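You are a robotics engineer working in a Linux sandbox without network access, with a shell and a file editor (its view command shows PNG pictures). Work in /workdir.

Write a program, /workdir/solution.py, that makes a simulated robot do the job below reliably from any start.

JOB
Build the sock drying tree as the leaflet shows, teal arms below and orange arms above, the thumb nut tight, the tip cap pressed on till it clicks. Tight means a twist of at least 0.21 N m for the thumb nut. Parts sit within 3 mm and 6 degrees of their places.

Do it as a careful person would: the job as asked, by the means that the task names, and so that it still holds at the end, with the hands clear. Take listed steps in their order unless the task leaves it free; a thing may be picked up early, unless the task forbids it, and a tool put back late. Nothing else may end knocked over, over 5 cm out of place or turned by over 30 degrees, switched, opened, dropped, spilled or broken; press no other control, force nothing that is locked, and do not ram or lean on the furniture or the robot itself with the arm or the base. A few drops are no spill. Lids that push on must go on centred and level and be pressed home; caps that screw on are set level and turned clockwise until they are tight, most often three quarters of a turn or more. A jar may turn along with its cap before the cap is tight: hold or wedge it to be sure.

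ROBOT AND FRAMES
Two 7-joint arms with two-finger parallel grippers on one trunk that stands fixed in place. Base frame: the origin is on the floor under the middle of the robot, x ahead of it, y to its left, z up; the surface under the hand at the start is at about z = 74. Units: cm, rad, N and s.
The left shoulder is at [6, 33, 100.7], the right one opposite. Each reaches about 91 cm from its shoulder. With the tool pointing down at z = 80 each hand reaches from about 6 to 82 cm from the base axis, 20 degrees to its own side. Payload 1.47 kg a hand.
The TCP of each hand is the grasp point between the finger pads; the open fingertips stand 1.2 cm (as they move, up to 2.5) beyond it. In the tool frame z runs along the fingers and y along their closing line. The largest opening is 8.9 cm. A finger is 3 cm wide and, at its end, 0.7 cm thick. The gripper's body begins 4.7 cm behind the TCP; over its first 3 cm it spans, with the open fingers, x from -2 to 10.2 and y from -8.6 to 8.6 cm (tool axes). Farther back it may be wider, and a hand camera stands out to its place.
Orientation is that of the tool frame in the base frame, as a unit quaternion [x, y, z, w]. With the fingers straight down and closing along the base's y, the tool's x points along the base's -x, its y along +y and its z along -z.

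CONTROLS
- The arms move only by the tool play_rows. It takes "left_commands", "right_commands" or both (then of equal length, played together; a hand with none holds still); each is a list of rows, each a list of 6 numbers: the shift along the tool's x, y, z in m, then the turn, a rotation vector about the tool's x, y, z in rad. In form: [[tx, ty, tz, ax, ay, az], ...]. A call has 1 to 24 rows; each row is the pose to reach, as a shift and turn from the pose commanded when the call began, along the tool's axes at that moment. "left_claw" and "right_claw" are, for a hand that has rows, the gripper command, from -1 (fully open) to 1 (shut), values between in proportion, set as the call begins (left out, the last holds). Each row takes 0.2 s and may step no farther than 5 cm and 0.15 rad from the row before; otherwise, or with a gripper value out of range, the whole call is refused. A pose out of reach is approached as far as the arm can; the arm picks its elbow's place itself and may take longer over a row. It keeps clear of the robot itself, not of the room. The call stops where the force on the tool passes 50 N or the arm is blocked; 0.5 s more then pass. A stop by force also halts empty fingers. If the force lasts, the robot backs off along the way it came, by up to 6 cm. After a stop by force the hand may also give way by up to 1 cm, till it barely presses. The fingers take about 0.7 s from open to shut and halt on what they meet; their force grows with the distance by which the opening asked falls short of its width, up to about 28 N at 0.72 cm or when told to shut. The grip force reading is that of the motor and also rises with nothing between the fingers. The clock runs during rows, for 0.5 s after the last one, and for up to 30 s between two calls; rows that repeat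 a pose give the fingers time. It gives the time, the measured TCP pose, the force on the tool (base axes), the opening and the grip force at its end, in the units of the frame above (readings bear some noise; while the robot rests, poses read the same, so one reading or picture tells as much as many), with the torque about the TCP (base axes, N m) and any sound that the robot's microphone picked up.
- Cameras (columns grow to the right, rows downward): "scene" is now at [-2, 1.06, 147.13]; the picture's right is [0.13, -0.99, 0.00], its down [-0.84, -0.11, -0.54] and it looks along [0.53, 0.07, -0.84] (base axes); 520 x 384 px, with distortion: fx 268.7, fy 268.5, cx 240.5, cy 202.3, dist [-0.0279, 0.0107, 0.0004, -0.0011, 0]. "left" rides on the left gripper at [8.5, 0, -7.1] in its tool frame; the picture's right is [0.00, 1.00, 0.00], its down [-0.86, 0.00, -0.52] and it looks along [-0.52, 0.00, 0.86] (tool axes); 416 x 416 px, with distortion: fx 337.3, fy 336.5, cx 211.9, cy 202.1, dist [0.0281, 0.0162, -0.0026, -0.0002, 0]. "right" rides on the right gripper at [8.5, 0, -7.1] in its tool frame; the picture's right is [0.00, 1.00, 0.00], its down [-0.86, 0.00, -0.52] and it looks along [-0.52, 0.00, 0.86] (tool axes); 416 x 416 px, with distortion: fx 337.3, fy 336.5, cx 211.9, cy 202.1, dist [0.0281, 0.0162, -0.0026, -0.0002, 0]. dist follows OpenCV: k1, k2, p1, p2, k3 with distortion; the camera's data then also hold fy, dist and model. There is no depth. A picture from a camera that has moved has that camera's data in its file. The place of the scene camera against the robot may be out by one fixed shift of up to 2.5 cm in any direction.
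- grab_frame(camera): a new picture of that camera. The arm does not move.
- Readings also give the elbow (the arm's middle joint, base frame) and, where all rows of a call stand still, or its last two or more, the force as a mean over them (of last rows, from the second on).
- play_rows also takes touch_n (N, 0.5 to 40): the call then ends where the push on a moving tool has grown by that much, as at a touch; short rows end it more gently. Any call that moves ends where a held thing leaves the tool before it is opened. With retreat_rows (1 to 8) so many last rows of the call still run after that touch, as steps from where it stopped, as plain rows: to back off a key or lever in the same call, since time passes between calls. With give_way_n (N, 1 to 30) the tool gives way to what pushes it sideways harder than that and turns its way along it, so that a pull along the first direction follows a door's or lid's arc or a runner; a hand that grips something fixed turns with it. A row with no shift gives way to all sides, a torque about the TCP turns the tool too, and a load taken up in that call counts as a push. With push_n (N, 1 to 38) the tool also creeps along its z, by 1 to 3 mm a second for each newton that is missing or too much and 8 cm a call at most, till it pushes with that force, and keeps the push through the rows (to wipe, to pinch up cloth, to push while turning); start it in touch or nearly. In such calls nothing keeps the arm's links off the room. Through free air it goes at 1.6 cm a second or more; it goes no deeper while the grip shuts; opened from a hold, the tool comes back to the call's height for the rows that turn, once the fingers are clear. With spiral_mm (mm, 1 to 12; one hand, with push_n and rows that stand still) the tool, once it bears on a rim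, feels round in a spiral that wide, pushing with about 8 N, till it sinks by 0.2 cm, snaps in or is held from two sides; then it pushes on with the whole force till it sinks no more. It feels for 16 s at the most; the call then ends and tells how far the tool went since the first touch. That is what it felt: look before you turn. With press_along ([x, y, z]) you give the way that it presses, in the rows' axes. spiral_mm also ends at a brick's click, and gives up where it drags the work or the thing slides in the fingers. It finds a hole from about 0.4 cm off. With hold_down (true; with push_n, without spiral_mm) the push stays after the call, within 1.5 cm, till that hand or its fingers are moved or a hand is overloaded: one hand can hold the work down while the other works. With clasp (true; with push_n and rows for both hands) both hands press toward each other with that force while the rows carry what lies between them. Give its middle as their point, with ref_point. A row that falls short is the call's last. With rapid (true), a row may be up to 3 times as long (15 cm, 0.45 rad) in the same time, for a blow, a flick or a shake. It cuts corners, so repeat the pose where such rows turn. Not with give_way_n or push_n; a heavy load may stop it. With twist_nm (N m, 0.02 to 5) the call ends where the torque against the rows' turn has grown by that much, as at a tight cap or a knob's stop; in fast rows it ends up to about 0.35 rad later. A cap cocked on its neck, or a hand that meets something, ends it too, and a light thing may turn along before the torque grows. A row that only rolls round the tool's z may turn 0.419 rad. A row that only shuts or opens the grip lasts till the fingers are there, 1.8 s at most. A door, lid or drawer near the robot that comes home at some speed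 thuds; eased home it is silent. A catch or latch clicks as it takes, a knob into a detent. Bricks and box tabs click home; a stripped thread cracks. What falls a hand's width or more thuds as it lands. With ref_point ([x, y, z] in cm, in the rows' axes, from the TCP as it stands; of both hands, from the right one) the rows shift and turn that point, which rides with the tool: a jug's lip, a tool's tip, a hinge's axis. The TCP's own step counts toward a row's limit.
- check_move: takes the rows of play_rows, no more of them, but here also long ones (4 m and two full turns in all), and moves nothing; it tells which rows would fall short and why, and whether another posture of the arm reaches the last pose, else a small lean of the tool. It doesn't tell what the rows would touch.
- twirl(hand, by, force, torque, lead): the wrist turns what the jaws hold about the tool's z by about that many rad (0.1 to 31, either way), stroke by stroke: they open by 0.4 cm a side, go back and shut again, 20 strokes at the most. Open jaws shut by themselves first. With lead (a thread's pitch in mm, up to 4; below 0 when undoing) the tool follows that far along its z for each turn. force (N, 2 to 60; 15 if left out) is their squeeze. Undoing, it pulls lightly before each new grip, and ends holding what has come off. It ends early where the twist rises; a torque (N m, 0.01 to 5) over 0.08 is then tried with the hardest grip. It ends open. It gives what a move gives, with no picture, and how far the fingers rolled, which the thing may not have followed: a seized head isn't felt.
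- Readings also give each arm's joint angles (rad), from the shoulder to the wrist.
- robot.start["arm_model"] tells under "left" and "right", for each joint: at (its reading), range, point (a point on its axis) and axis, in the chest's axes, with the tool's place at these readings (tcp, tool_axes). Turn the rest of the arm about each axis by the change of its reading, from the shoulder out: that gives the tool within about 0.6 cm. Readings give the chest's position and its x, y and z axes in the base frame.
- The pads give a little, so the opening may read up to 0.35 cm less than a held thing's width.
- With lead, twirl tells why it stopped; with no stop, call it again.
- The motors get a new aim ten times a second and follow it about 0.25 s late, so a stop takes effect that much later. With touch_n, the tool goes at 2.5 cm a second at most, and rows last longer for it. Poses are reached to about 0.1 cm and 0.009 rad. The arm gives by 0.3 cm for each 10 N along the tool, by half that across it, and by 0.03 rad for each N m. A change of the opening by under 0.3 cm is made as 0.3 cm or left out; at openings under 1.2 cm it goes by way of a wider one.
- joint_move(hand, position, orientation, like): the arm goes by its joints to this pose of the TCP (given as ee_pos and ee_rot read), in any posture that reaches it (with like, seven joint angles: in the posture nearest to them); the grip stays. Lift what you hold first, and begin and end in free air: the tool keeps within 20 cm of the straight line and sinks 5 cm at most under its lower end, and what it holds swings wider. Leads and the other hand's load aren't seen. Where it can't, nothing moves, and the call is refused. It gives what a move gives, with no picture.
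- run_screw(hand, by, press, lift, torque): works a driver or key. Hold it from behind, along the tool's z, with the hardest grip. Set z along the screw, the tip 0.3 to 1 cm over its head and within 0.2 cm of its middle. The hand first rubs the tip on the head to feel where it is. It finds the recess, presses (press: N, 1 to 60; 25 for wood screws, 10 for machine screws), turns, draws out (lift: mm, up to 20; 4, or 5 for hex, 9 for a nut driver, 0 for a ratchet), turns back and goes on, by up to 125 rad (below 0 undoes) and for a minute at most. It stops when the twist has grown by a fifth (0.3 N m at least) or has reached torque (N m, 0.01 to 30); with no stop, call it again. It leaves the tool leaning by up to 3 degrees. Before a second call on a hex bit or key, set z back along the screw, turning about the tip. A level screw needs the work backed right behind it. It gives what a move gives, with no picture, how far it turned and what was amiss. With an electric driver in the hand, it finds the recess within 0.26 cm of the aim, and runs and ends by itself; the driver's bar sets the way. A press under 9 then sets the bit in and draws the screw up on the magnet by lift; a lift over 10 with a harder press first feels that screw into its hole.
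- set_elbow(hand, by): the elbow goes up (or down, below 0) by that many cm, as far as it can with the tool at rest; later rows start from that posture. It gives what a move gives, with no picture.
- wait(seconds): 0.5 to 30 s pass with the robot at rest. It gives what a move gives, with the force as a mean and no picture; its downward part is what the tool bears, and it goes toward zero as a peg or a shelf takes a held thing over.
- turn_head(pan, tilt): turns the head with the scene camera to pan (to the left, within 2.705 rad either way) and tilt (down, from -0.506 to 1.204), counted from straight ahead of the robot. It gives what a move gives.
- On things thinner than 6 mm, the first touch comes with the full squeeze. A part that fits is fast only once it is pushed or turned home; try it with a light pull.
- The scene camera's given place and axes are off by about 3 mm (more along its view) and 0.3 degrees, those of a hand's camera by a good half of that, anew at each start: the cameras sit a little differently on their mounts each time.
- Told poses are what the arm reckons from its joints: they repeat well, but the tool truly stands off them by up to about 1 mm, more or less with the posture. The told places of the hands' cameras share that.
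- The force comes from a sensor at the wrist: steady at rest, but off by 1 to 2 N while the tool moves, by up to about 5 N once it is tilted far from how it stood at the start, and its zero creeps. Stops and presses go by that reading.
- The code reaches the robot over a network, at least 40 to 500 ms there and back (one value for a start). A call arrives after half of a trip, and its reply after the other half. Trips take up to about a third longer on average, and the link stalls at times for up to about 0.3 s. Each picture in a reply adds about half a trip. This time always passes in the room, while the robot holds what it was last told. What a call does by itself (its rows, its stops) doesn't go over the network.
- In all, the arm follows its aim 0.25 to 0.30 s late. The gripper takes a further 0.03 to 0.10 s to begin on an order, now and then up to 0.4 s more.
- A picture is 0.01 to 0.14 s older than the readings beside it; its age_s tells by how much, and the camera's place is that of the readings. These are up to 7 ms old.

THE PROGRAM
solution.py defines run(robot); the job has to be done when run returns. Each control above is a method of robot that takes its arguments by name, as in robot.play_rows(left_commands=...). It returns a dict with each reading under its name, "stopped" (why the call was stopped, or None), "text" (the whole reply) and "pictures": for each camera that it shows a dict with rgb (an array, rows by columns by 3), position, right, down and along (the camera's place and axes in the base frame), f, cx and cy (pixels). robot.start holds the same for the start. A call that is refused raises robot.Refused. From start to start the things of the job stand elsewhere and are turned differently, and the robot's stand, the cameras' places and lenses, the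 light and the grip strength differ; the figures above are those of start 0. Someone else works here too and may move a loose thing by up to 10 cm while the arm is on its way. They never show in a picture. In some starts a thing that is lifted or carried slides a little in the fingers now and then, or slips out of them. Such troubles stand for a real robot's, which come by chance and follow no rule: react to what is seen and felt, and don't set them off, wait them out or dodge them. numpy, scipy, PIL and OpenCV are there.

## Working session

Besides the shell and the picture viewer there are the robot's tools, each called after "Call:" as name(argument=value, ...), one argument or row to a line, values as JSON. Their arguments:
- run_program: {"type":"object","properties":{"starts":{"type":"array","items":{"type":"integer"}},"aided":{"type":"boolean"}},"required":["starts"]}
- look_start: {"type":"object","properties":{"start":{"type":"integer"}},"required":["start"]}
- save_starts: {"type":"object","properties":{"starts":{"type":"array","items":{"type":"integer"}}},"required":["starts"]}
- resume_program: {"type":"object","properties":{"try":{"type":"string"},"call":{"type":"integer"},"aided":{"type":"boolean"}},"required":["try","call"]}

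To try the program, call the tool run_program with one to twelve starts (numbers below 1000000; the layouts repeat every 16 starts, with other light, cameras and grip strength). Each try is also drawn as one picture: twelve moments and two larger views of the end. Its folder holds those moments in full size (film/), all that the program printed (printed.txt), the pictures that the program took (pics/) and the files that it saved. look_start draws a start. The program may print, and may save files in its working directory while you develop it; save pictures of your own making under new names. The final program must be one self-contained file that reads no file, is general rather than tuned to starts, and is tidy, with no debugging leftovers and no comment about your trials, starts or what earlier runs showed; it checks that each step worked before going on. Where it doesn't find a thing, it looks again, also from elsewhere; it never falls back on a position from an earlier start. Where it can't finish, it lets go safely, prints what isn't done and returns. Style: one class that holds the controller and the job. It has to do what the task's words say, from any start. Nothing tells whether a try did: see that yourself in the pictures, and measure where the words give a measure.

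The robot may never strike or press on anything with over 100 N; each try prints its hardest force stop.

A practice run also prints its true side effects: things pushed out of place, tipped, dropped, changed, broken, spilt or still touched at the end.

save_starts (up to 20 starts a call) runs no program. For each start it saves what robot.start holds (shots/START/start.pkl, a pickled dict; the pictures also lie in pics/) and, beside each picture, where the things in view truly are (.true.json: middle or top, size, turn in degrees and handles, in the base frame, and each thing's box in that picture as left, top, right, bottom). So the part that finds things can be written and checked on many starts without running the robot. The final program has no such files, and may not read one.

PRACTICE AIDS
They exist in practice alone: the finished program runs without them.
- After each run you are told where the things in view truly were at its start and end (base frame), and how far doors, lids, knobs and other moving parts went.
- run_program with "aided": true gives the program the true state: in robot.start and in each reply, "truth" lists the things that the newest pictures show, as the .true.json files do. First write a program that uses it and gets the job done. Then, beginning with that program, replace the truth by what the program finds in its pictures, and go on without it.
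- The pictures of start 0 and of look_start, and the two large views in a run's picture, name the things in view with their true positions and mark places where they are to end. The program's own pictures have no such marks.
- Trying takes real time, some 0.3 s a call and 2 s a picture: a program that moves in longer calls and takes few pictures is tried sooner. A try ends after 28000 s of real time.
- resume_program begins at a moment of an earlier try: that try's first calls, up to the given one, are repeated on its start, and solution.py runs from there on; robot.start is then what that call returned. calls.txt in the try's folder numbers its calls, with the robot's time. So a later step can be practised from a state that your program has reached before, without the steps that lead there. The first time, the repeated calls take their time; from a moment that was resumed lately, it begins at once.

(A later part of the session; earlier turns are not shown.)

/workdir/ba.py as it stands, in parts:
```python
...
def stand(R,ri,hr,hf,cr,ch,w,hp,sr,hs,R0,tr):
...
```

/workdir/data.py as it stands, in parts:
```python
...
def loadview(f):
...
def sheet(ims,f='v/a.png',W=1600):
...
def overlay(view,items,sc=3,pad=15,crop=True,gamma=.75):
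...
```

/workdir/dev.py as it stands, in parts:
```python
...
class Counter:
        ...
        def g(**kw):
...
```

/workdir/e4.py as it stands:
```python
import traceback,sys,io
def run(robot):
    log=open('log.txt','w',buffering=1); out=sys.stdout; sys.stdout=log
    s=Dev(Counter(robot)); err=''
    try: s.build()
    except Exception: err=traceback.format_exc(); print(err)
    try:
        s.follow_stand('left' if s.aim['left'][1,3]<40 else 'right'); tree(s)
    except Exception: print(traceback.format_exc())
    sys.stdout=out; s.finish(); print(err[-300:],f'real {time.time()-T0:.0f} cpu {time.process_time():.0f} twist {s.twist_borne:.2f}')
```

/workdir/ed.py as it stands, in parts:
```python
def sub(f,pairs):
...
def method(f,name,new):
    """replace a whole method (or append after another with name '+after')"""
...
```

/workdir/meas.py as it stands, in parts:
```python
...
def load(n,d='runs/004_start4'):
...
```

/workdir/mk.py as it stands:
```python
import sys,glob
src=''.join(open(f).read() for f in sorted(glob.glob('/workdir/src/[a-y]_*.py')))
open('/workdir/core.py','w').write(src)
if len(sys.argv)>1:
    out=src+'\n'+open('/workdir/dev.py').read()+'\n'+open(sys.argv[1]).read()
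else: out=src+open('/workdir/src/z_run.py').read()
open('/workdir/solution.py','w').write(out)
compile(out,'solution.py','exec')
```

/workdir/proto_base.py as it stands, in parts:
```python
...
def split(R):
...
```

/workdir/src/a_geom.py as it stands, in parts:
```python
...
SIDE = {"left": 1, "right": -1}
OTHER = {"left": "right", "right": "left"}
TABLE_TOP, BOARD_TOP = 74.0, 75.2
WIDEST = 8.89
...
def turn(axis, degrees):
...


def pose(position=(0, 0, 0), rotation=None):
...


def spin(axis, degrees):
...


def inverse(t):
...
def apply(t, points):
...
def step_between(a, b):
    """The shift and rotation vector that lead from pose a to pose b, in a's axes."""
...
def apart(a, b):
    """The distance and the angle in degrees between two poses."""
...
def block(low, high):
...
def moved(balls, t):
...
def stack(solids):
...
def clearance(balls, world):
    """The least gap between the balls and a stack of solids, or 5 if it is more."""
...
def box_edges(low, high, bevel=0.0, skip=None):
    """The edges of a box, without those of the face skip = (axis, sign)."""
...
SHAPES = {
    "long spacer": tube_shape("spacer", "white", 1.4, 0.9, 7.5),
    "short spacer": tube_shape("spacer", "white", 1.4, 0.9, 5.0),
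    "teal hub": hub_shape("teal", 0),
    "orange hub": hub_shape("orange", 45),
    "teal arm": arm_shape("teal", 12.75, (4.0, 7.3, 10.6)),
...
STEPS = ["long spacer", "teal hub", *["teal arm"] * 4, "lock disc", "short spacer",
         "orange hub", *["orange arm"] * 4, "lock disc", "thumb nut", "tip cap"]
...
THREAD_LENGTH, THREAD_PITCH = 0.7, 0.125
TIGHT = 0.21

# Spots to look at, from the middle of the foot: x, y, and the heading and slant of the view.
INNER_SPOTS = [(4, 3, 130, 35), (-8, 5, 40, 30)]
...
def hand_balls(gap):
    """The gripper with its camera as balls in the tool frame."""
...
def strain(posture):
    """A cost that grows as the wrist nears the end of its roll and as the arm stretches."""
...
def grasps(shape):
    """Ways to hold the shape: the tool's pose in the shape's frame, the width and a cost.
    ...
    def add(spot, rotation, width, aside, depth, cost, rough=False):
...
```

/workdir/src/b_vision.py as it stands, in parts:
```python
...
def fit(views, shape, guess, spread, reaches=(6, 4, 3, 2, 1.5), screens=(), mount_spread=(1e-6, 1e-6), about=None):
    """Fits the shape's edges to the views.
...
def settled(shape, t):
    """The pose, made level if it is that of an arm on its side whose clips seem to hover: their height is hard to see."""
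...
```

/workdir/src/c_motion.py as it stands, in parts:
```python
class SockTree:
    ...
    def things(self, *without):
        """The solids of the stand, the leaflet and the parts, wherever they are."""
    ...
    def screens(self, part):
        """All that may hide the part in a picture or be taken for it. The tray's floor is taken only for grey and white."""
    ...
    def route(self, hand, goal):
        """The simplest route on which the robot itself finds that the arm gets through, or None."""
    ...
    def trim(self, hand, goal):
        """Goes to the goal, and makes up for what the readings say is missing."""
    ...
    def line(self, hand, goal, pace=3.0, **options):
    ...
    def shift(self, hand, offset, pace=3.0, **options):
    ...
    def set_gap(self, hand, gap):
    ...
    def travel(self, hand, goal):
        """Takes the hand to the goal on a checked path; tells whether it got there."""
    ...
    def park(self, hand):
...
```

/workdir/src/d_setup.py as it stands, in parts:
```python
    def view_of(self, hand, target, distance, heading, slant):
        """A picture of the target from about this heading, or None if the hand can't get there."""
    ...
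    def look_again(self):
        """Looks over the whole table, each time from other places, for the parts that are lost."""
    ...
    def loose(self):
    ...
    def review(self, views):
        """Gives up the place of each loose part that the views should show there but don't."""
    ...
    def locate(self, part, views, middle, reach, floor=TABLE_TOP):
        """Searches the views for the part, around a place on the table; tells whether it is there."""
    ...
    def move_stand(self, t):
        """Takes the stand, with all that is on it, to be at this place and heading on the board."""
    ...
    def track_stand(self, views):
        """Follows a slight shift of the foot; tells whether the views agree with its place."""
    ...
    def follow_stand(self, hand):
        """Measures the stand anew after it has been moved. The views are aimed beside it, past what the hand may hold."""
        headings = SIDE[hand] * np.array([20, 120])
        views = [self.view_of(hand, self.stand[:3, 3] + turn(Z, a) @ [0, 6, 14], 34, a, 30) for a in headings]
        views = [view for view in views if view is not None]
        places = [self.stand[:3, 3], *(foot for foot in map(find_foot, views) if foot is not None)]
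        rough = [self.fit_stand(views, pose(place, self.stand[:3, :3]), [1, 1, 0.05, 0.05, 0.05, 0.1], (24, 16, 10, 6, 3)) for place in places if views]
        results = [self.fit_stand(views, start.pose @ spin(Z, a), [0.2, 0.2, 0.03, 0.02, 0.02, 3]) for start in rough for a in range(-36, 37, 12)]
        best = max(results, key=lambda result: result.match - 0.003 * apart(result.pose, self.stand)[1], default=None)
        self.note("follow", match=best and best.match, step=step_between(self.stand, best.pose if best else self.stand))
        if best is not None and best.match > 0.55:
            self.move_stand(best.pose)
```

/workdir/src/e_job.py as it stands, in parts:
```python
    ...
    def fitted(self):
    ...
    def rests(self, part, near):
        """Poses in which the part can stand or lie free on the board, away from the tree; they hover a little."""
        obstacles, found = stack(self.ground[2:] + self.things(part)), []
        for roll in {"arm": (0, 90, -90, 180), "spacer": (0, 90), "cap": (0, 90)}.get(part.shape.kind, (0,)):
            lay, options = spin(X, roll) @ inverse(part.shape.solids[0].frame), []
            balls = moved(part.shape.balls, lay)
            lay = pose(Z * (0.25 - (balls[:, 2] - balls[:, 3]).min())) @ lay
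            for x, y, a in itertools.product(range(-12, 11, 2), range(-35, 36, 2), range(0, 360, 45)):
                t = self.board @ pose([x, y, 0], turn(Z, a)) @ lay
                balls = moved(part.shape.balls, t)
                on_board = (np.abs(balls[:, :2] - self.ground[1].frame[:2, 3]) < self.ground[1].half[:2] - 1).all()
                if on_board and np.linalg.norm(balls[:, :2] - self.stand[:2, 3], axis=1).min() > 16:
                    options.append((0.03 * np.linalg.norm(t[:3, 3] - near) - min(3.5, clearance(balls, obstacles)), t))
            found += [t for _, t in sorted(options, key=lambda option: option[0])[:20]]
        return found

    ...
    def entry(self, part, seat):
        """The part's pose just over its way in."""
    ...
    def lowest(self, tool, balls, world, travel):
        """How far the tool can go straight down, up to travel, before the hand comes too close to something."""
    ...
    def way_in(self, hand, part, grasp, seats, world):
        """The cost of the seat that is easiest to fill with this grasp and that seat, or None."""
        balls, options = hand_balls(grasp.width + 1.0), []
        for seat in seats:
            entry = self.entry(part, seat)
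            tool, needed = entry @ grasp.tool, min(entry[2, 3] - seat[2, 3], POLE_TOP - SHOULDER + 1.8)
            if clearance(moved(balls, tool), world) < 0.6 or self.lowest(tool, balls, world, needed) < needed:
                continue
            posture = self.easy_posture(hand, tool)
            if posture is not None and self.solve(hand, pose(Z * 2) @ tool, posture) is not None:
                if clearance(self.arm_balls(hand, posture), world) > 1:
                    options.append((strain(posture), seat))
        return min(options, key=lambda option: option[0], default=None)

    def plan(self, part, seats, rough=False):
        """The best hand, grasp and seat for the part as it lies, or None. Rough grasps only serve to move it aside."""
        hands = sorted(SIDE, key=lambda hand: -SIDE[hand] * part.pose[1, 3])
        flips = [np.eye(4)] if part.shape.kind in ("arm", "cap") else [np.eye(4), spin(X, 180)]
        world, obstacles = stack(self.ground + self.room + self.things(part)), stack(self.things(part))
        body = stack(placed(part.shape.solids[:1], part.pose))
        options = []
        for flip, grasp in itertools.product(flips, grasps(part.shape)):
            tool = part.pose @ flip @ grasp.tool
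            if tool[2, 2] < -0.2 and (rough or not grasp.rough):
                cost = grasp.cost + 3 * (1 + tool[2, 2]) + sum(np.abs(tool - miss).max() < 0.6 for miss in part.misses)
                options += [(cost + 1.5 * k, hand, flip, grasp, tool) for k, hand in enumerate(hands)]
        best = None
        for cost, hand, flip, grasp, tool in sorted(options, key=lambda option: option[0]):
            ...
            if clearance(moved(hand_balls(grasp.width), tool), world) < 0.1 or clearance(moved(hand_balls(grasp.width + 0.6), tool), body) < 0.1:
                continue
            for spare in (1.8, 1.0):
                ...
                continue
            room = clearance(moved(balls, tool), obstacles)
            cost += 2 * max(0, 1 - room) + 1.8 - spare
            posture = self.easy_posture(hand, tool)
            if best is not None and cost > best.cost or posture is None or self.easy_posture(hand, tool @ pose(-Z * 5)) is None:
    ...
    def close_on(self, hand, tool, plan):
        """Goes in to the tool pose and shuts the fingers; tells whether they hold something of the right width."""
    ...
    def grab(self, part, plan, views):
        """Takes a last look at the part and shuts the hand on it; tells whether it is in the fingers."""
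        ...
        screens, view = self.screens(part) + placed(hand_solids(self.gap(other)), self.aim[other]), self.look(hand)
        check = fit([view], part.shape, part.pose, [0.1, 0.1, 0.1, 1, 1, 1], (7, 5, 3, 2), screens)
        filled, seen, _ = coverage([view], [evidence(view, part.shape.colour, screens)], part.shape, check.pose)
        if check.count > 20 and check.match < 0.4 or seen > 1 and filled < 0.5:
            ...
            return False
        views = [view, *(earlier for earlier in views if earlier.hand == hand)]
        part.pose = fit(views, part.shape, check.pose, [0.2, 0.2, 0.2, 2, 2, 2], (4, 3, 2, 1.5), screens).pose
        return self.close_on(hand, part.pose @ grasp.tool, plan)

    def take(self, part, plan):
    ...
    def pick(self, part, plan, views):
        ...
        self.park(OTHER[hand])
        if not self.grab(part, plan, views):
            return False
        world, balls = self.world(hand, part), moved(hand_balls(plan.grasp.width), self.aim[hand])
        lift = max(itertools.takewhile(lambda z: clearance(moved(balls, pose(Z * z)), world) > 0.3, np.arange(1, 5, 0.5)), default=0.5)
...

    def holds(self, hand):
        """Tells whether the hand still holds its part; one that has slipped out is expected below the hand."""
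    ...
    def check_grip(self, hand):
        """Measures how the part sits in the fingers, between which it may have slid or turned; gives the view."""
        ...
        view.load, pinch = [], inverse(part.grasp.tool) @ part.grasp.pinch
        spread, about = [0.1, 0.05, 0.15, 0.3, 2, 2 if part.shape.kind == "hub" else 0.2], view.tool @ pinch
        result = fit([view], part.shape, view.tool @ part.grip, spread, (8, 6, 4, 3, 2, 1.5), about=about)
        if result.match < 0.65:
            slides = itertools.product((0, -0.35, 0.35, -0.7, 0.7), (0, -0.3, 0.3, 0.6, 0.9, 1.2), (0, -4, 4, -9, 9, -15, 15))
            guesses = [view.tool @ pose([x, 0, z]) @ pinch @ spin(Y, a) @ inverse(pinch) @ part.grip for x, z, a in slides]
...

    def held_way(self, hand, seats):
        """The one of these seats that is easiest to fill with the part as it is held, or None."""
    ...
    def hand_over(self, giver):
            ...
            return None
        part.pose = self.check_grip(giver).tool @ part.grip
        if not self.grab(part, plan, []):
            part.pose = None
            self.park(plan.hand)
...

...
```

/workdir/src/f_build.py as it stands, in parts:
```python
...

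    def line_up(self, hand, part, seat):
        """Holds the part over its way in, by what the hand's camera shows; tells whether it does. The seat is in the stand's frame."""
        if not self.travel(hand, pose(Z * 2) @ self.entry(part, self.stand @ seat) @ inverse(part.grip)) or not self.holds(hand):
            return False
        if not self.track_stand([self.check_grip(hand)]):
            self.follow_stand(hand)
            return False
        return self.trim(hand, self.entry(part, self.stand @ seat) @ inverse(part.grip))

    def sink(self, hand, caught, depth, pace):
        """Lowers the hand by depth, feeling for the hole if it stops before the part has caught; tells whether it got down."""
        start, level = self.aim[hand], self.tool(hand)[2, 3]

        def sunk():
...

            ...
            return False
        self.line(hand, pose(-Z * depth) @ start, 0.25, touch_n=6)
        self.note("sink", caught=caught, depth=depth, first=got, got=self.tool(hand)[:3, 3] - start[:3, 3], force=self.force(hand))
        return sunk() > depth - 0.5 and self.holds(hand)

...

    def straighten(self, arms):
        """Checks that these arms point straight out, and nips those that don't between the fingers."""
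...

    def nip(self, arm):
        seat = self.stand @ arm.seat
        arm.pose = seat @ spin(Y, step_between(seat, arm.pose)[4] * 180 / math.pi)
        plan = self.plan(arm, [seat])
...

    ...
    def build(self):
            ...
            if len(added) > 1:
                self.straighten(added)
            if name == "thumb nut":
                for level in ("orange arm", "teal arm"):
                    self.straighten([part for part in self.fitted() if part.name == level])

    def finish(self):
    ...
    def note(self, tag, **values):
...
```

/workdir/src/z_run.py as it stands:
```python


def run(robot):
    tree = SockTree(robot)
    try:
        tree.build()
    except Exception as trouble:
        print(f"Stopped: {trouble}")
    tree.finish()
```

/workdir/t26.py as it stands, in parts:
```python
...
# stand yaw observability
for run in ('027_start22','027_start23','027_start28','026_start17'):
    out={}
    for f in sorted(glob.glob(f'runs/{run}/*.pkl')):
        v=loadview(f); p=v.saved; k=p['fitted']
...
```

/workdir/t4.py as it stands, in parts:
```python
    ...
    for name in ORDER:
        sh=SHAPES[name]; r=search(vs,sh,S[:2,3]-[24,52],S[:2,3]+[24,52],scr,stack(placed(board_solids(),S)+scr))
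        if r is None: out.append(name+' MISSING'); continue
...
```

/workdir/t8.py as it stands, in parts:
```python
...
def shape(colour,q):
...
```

```bash
cd /workdir && python3 - <<'E'
from ed import *
sub('src/d_setup.py',[('''        if best is not None and best.match > 0.55:
            self.move_stand(best.pose)
''','''        if best is not None and best.match > 0.55:
            turned = apart(best.pose, self.stand)[1] > 6
            self.move_stand(best.pose if turned else pose(best.pose[:3, 3], self.stand[:3, :3]))
''')])
f='src/e_job.py'
sub(f,[('''            if clearance(moved(balls, tool), world) < 0.6 or self.lowest(tool, balls, world, needed) < needed:
                continue
''','''            room = clearance(moved(balls, tool), world)
            if room > 0.6:
                room = min(clearance(moved(balls, pose(-Z * depth) @ tool), world) for depth in np.linspace(0, needed, 8))
            if room < 0.3 or self.lowest(tool, balls, world, needed) < needed:
                continue
'''),
('options.append((strain(posture), seat))','options.append((strain(posture) + 2 * max(0, 1.1 - room), seat))'),
('stack(self.things(part))\n        body','stack(self.ground[2:] + self.things(part))\n        body'),
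('''            room = clearance(moved(balls, tool), obstacles)
            cost += 2 * max(0, 1 - room) + 1.8 - spare
''','''            room = min(clearance(moved(balls, tool @ pose(-Z * back)), obstacles) for back in (0, 1, 2))
            cost += 2 * max(0, 1 - room) + 8 * max(0, 0.35 - room) + 1.8 - spare
'''),
('''        check = fit([view], part.shape, part.pose, [0.1, 0.1, 0.1, 1, 1, 1], (7, 5, 3, 2), screens)
''','''        check = fit([view], part.shape, part.pose, [0.15, 0.15, 0.15, 2, 2, 2], (10, 7, 5, 3, 2), screens)
'''),
('''        views = [view, *(earlier for earlier in views if earlier.hand == hand)]
        part.pose = fit(views, part.shape, check.pose, [0.2, 0.2, 0.2, 2, 2, 2], (4, 3, 2, 1.5), screens).pose
        return self.close_on(hand, part.pose @ grasp.tool, plan)
''','''        part.pose = settled(part.shape, fit([view, *views], part.shape, check.pose, [0.2, 0.2, 0.2, 2, 2, 2], (4, 3, 2, 1.5), screens).pose)
        tool = part.pose @ grasp.tool
        if grasp.rough and (hover := clearance(moved(hand_balls(grasp.width), tool), stack(self.ground[:2]))) < 0.5:
            tool = pose(-Z * hover) @ tool
        return self.close_on(hand, tool, plan)
'''),
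('''        if not self.grab(part, plan, views):
            return False
        world''','''        if not self.grab(part, plan, [view for view in views if view.hand == hand]):
            return False
        world'''),
('''        spread, about = [0.1, 0.05, 0.15, 0.3, 2, 2 if part.shape.kind == "hub" else 0.2], view.tool @ pinch
''','''        spread, about = [0.1, 0.05, 0.15, 0.3, 2, 2 if part.shape.kind == "hub" else 0.2], view.tool @ pinch
        if part.grasp.rough:
            spread = [0.15, 0.15, 0.15, 2, 3, 3]
'''),
('''        part.pose = self.check_grip(giver).tool @ part.grip
        if not self.grab(part, plan, []):
''','''        view = self.check_grip(giver)
        part.pose, view.load = view.tool @ part.grip, []
        if not self.grab(part, plan, [view]):
''')])
method(f,'inspect','''
    def close_views(self, middle, across, swing):
        """Two pictures of a place from close by, by the nearer hand if it can; the first looks along the heading across, if given."""
        views = []
        for hand in sorted(SIDE, key=lambda hand: -SIDE[hand] * middle[1]):
            heading = SIDE[hand] * 110
            if across is not None:
                heading = min(across, across + 180, key=lambda a: abs((a - SIDE[hand] * 60 + 180) % 360 - 180))
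            for angle, slant in ((swing, 35), (swing + SIDE[hand] * 110, 22))[len(views):]:
                self.park(OTHER[hand])
                self.set_gap(hand, WIDEST)
                views += filter(None, [self.view_of(hand, middle, 22, heading + angle, slant)])
        return views

    def inspect(self, part, again=True):
        """Looks at the part from close by and from several sides; gives the views if it is still about there."""
        middle, views = self.middle(part), []
        across = math.degrees(math.atan2(part.pose[1, 0], part.pose[0, 0])) + 90 if part.shape.kind == "arm" else None
        for swing in (self.random.uniform(-30, 30) if part.misses else 0, self.random.uniform(-80, -40)):
            views += self.close_views(middle, across, swing)
            if views and self.locate(part, views, middle[:2], 12, max(TABLE_TOP, middle[2] - 5.5)):
                break
            self.note("missed", name=part.name, views=len(views))
        else:
            part.pose = None
            return None
        if again and np.linalg.norm(self.middle(part) - middle) > 3:
            self.note("moved", name=part.name, by=self.middle(part) - middle)
            return self.inspect(part, False)
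        self.review(views)
        if any(other.pose is None and other.seen for other in self.loose()):
            self.look_again()
        return views if part.pose is not None else None
''')
f='src/f_build.py'
method(f,'line_up','''
    def line_up(self, hand, part, seat):
        """Holds the part over its way in, by what the hand's camera shows; tells whether it does. The seat is in the stand's frame."""
        for measured in (False, True):
            if not self.travel(hand, pose(Z * 2) @ self.entry(part, self.stand @ seat) @ inverse(part.grip)) or not self.holds(hand):
                return False
            if self.track_stand([self.check_grip(hand)]) or measured:
                break
            self.follow_stand(hand)
        seat = self.stand @ seat
        return self.held_way(hand, [seat]) is not None and self.trim(hand, self.entry(part, seat) @ inverse(part.grip))
''')
sub(f,[('''        self.line(hand, pose(-Z * depth) @ start, 0.25, touch_n=6)
''','''        self.shift(hand, -Z * (depth - sunk()), 0.25, touch_n=6)
'''),
('''            if name == "thumb nut":
                for level in ("orange arm", "teal arm"):
                    self.straighten([part for part in self.fitted() if part.name == level])
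''',''),
('''                self.straighten(added)
''','''                self.straighten(added, NUT_DRAG if name == "orange arm" else 0)
''')])
method(f,'straighten','''
    def straighten(self, arms, lead):
        """Checks that these arms point straight out, or lead degrees anticlockwise of that, and nips those that don't."""
        for _ in range(5):
            hand = min(SIDE, key=lambda hand: np.linalg.norm(self.aim[hand][:3, 3] - self.stand[:3, 3]))
            views = [self.view_of(hand, arms[0].pose[:3, 3], 34, SIDE[hand] * heading, 18) for heading in (20, 110)]
            views, errors = [view for view in views if view is not None], []
            if not views:
                return
            self.track_stand(views)
            seats = [self.stand @ spin(Z, lead) @ arm.seat for arm in arms]
            for arm, seat in zip(arms, seats):
                result = fit(views, arm.shape, arm.pose, [0.1, 0.1, 0.1, 1, 3, 3], (10, 6, 4, 3, 2, 1.5), self.screens(arm))
                arm.pose = result.pose
                errors.append(apply(inverse(seat), self.middle(arm))[1] * (result.match > 0.5))
                self.note("arm", match=result.match, side=errors[-1], step=step_between(seat, arm.pose))
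            if abs(np.mean(errors)) < 0.09 and np.abs(errors).max() < 0.18:
                return
            worst = np.abs(errors).argmax()
            self.nip(arms[worst], seats[worst])
''')
sub(f,[('''    def nip(self, arm):
        seat = self.stand @ arm.seat
''','''    def nip(self, arm, seat):
        """Turns a fitted arm into line with its seat by shutting the fingers on it."""
''')])
sub('src/a_geom.py',[('TIGHT = 0.21\n','TIGHT = 0.21\nNUT_DRAG = 1.3  # degrees by which the tightening nut takes the upper arms along\n')])
E
python3 mk.py e4.py && cat > t27.py <<'E'
from t12 import *
for run,ns in (('027_start23',(42,83)),('027_start24',(66,)),('027_start28',(125,131))):
  for n in ns:
    v=loadview(glob.glob(f'runs/{run}/{n:03d}_*.pkl')[0]); p=v.saved; name,grip=p['held']; sh=SHAPES[name]
    G=min(grasps(sh),key=lambda g:np.abs(inverse(g.tool)-grip).sum()); pinch=inverse(G.tool)@G.pinch
    cen=lambda t:apply(t,[sh.length/2-.31,0,-.94])
    x=min([x for x in p['truth'] if all(w in x['name'] for w in name.split())],key=lambda x:np.linalg.norm(cen(v.tool@grip)-x['centre']))
    def d(t): return f"{(cen(t)-x['centre'])@v.tool[:3,:3]} yaw {(math.degrees(math.atan2(t[1,0],t[0,0]))-x['yaw']+180)%360-180:.0f} tilt {math.degrees(math.acos(t[2,2]))-x['tilt']:.0f}"
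    print(run,n,'prior',d(v.tool@grip))
    for sp,re in (([.1,.05,.15,.3,2,.2],(8,6,4,3,2,1.5)),([.15,.15,.15,2,3,3],(8,6,4,3,2,1.5)),([.1,.1,.1,3,3,3],(14,10,8,6,4,3,2,1.5))):
        r=fit([v],sh,v.tool@grip,sp,re,about=v.tool@pinch); print('    ',d(r.pose),round(r.match,2),r.count)
E
python3 t27.py
```

```text
027_start23 42 prior [ 0.11 -0.02  0.05] yaw 0 tilt -0
     [ 0.12 -0.01 -0.34] yaw -3 tilt 0 0.86 49
     [ 0.16 -0.   -0.24] yaw -1 tilt 1 0.88 50
     [0.15 0.08 0.23] yaw 3 tilt 1 0.68 65
027_start23 83 prior [ 0.09  0.09 -0.05] yaw 0 tilt -1
     [ 0.13  0.05 -0.08] yaw 0 tilt -1 0.81 74
     [ 0.09 -0.03 -0.05] yaw -0 tilt 1 0.84 77
     [ 0.09 -0.03 -0.04] yaw -0 tilt 1 0.84 77
027_start24 66 prior [ 0.01  0.1  -0.06] yaw -1 tilt -6
     [0.06 0.07 0.24] yaw -2 tilt -6 0.83 54
     [0.09 0.05 0.16] yaw -1 tilt -6 0.7 64
     [ 0.02 -0.07 -0.42] yaw 2 tilt 0 0.89 64
027_start28 125 prior [ 0.01  0.03 -0.05] yaw -6 tilt -3
     [ 0.02 -0.03 -0.14] yaw -4 tilt -3 0.47 78
     [ 0.14  0.16 -0.35] yaw -3 tilt 0 0.89 91
     [ 0.1   0.13 -0.22] yaw -2 tilt 1 0.84 91
027_start28 131 prior [ 0.1  -0.06 -0.12] yaw -0 tilt 4
     [ 0.23  0.04 -0.19] yaw -1 tilt 4 0.68 88
     [ 0.19  0.05 -0.11] yaw -0 tilt 3 0.76 90
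     [ 0.17  0.05 -0.09] yaw 0 tilt 3 0.74 89
```

```bash
cd /workdir && cat > t28.py <<'E'
from t12 import *
def mk(L,H,W,bev,pw=.38,z0=0):
    bar,peg=([-0.38,-W/2,z0],[L-0.38,W/2,H]),([-pw,-pw,-1.4],[pw,pw,0])
    b=SHAPES['teal arm' if L>11 else 'orange arm']
    return Record(**{**vars(b),'edges':np.vstack([box_edges(*bar,bev),box_edges(*peg,skip=(2,1))]),'solids':[block(np.add(bar[0],.04),np.subtract(bar[1],.04))]+b.solids[1:]})
sets=[]
for run in ('027_start23','027_start24','027_start28','027_start22'):
    fs=sorted(glob.glob(f'runs/{run}/*.pkl')); P=[pickle.load(open(f,'rb')) for f in fs]
    for i in range(len(fs)-2):
        if any(p['held'] or p['hand']!=P[i]['hand'] or not p['hand'] for p in P[i:i+3]) or P[i]['fitted'] not in (2,3,4,5,9,10,11,12): continue
        name=STEPS[P[i]['fitted']]; sh=SHAPES[name]
        for x in P[i+2]['truth']:
            if all(w in x['name'] for w in name.split()) and x['centre'][2]<80:
                d=[np.linalg.norm(p['frame'][:3,3]-x['centre']) for p in P[i:i+3]]
                if d[2]<18.5 and max(d)<26 and all(any(y['centre']==x['centre'] for y in p['truth']) for p in P[i:i+2]):
                    V=[loadview(f) for f in fs[i:i+3]]
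                    G=[pose(x['centre'],turn(Z,x['yaw'])@turn(ax,sg*x['tilt']))@pose([.31-sh.length/2,0,.94]) for ax in (X,Y) for sg in (1,-1)]
                    r=max((fit(V,sh,g,[.1,.1,.1,2,2,2],(6,4,3,2)) for g in G),key=lambda r:r.match)
                    if r.match>.65: sets.append((V,sh.length,r.pose,x))
lying=[s for s in sets if s[3]['tilt']>60][:8]; up=[s for s in sets if s[3]['tilt']<60][:8]; print(len(lying),len(up),[s[3]['tilt'] for s in lying])
for H,W,bev in ((.81,1,.1),(.88,1,.1),(.9,1,.1),(.9,1,.15),(.81,1,.05),(.88,1,.05),(.81,.95,.1),(.75,1,.1),(.81,1.05,.1)):
    o=[]
    for S in (lying,up):
        R=[fit(V,mk(L,H,W,bev),t,[.1,.1,.1,4,2,2],(4,3,2,1.5)) for V,L,t,x in S]
        o+=[np.mean([r.match for r in R]),np.mean([math.degrees(math.acos(r.pose[2,2]))-s[3]['tilt'] for r,s in zip(R,S)])]
    print(H,W,bev,np.round(o,3).tolist())
V,L,t,x=lying[0]; sheet([overlay(v,[(mk(L,.81,1,.1),fit(V,mk(L,.81,1,.1),t,[.1,.1,.1,4,2,2],(4,3,2,1.5)).pose)],sc=2.2,pad=25) for v in V])
E
python3 t28.py
```

```text
8 8 [88, 88, 88, 88, 88, 88, 88, 89]
0.81 1 0.1 [0.79, -1.566, 0.853, 2.065]
0.88 1 0.1 [0.778, 1.054, 0.856, 2.403]
0.9 1 0.1 [0.763, 1.41, 0.85, 1.386]
0.9 1 0.15 [0.77, 0.253, 0.864, 1.843]
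0.81 1 0.05 [0.785, -1.069, 0.851, 1.918]
0.88 1 0.05 [0.76, 1.636, 0.804, 1.831]
0.81 0.95 0.1 [0.773, -0.922, 0.815, 2.298]
0.75 1 0.1 [0.727, -1.411, 0.846, 1.387]
0.81 1.05 0.1 [0.79, -0.713, 0.767, 1.522]
```

View /workdir/v/a.png

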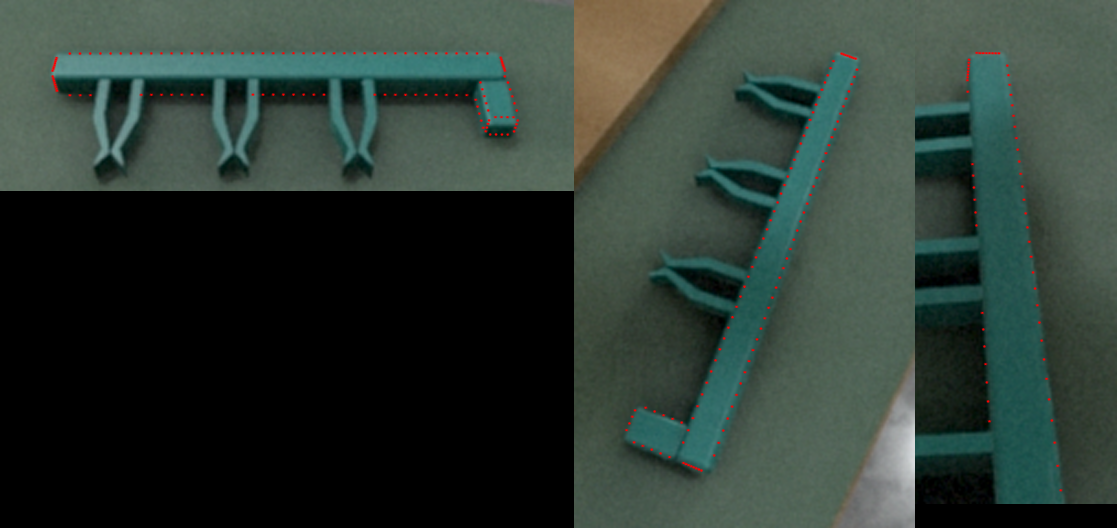

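```bash
cd /workdir && python3 - <<'E'
from ed import *
sub('src/e_job.py',[('spread = [0.15, 0.15, 0.15, 2, 3, 3]','spread = [0.04, 0.04, 0.04, 3, 3, 3]')])
sub('t4.py',[('S[:2,3]+[24,52],scr,','S[:2,3]+[24,52],TABLE_TOP,scr,')])
E
python3 mk.py e4.py && (OMP_NUM_THREADS=1 python3 t4.py 16 17 18 19 20 21 22 23 > o1.txt 2>&1 & OMP_NUM_THREADS=1 python3 t4.py 24 25 26 27 28 29 30 31 > o2.txt 2>&1; wait); cat o1.txt o2.txt | cut -c1-130
```

```text
16 23 s leaf [ 19.33 -12.14] 
17 22 s leaf [22.22 -1.02] 
18 22 s leaf [20.98 -6.16] 
   teal arm e[-0.34  0.46  0.13] tilt 24/0 dy 0 sc 1.17 m0.65
Traceback (most recent call last):
  File "/workdir/t4.py", line 7, in <module>
    vs,cal,th=survey(n); S=cal['stand']; vs=vs[1:]
              ~~~~~~^^^
  File "/workdir/data.py", line 8, in survey
    d=glob.glob(f'runs/*_start{n}')[0]; cal=pickle.load(open(d+'/cal.pk','rb'))
                                                        ~~~~^^^^^^^^^^^^^^^^^^
FileNotFoundError: [Errno 2] No such file or directory: 'runs/026_start19/cal.pk'
Traceback (most recent call last):
  File "/workdir/t4.py", line 7, in <module>
    vs,cal,th=survey(n); S=cal['stand']; vs=vs[1:]
              ~~~~~~^^^
  File "/workdir/data.py", line 8, in survey
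    d=glob.glob(f'runs/*_start{n}')[0]; cal=pickle.load(open(d+'/cal.pk','rb'))
                                                        ~~~~^^^^^^^^^^^^^^^^^^
FileNotFoundError: [Errno 2] No such file or directory: 'runs/027_start24/cal.pk'
```

```bash
cd /workdir && sed -i "s|glob.glob(f'runs/\*_start{n}')\[0\]|sorted(glob.glob(f'runs/*_start{n}'))[0]|" data.py && (OMP_NUM_THREADS=1 python3 t4.py 19 20 21 22 23 24 25 > o1.txt 2>&1 & OMP_NUM_THREADS=1 python3 t4.py 26 27 28 29 30 31 > o2.txt 2>&1; wait); cat o1.txt o2.txt | cut -c1-130
```

```text
19 23 s leaf [22.49  8.77] 
20 20 s leaf [22.18  7.38] 
21 20 s leaf [22.51 -0.1 ] 
   teal arm e[ 0.04 -0.   -0.2 ] tilt 10/11 dy -179 sc 1.32 m0.81
   orange arm e[ 0.04 -0.1   0.28] tilt 5/0 dy -1 sc 1.26 m0.72
22 21 s leaf [22.13 -3.66] 
   teal arm e[0.1  0.09 0.02] tilt 3/0 dy 180 sc 1.24 m0.86
23 22 s leaf [22.22  1.9 ] 
   teal arm e[-0.05 -0.01  0.33] tilt 93/86 dy -0 sc 1.31 m0.76
24 23 s leaf [20.42 -7.5 ] 
   teal arm e[ 0.06 -0.   -0.18] tilt 72/88 dy -1 sc 1.28 m0.76
   teal arm e[-0.2  -0.19  0.95] tilt 6/0 dy -0 sc 1.03 m0.70
25 21 s leaf [22.66 -6.43] 
26 22 s leaf [20.24 -1.97] 
27 20 s leaf [21.33  8.99] 
28 21 s leaf [21.4   7.44] 
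   orange arm e[-0.01  0.12  0.02] tilt 96/88 dy -0 sc 1.31 m0.64
29 22 s leaf [21.52  6.09] 
30 21 s leaf [22.28 13.48] 
31 23 s leaf [21.32 -0.27] 
```

```bash
cd /workdir && python3 mk.py e4.py
cat > lg.sh <<'E'
#!/bin/bash
# unusual lines of a run's log
grep -v "stand match=0.[6-9]\|stand match=1\|confirm step\|^    \|grip match=0.[6-9]\|grip match=1\| sink caught\|stroke left\| arm match\|heard: thud\|twirl why=st rose\|^   [a-z]* [a-z]* .*\] .* [0-9]*$" runs/$1/log.txt | sed 's/why=.*//' | cut -c1-${2:-140}
E
chmod +x lg.sh
```

```text
(no output)
```

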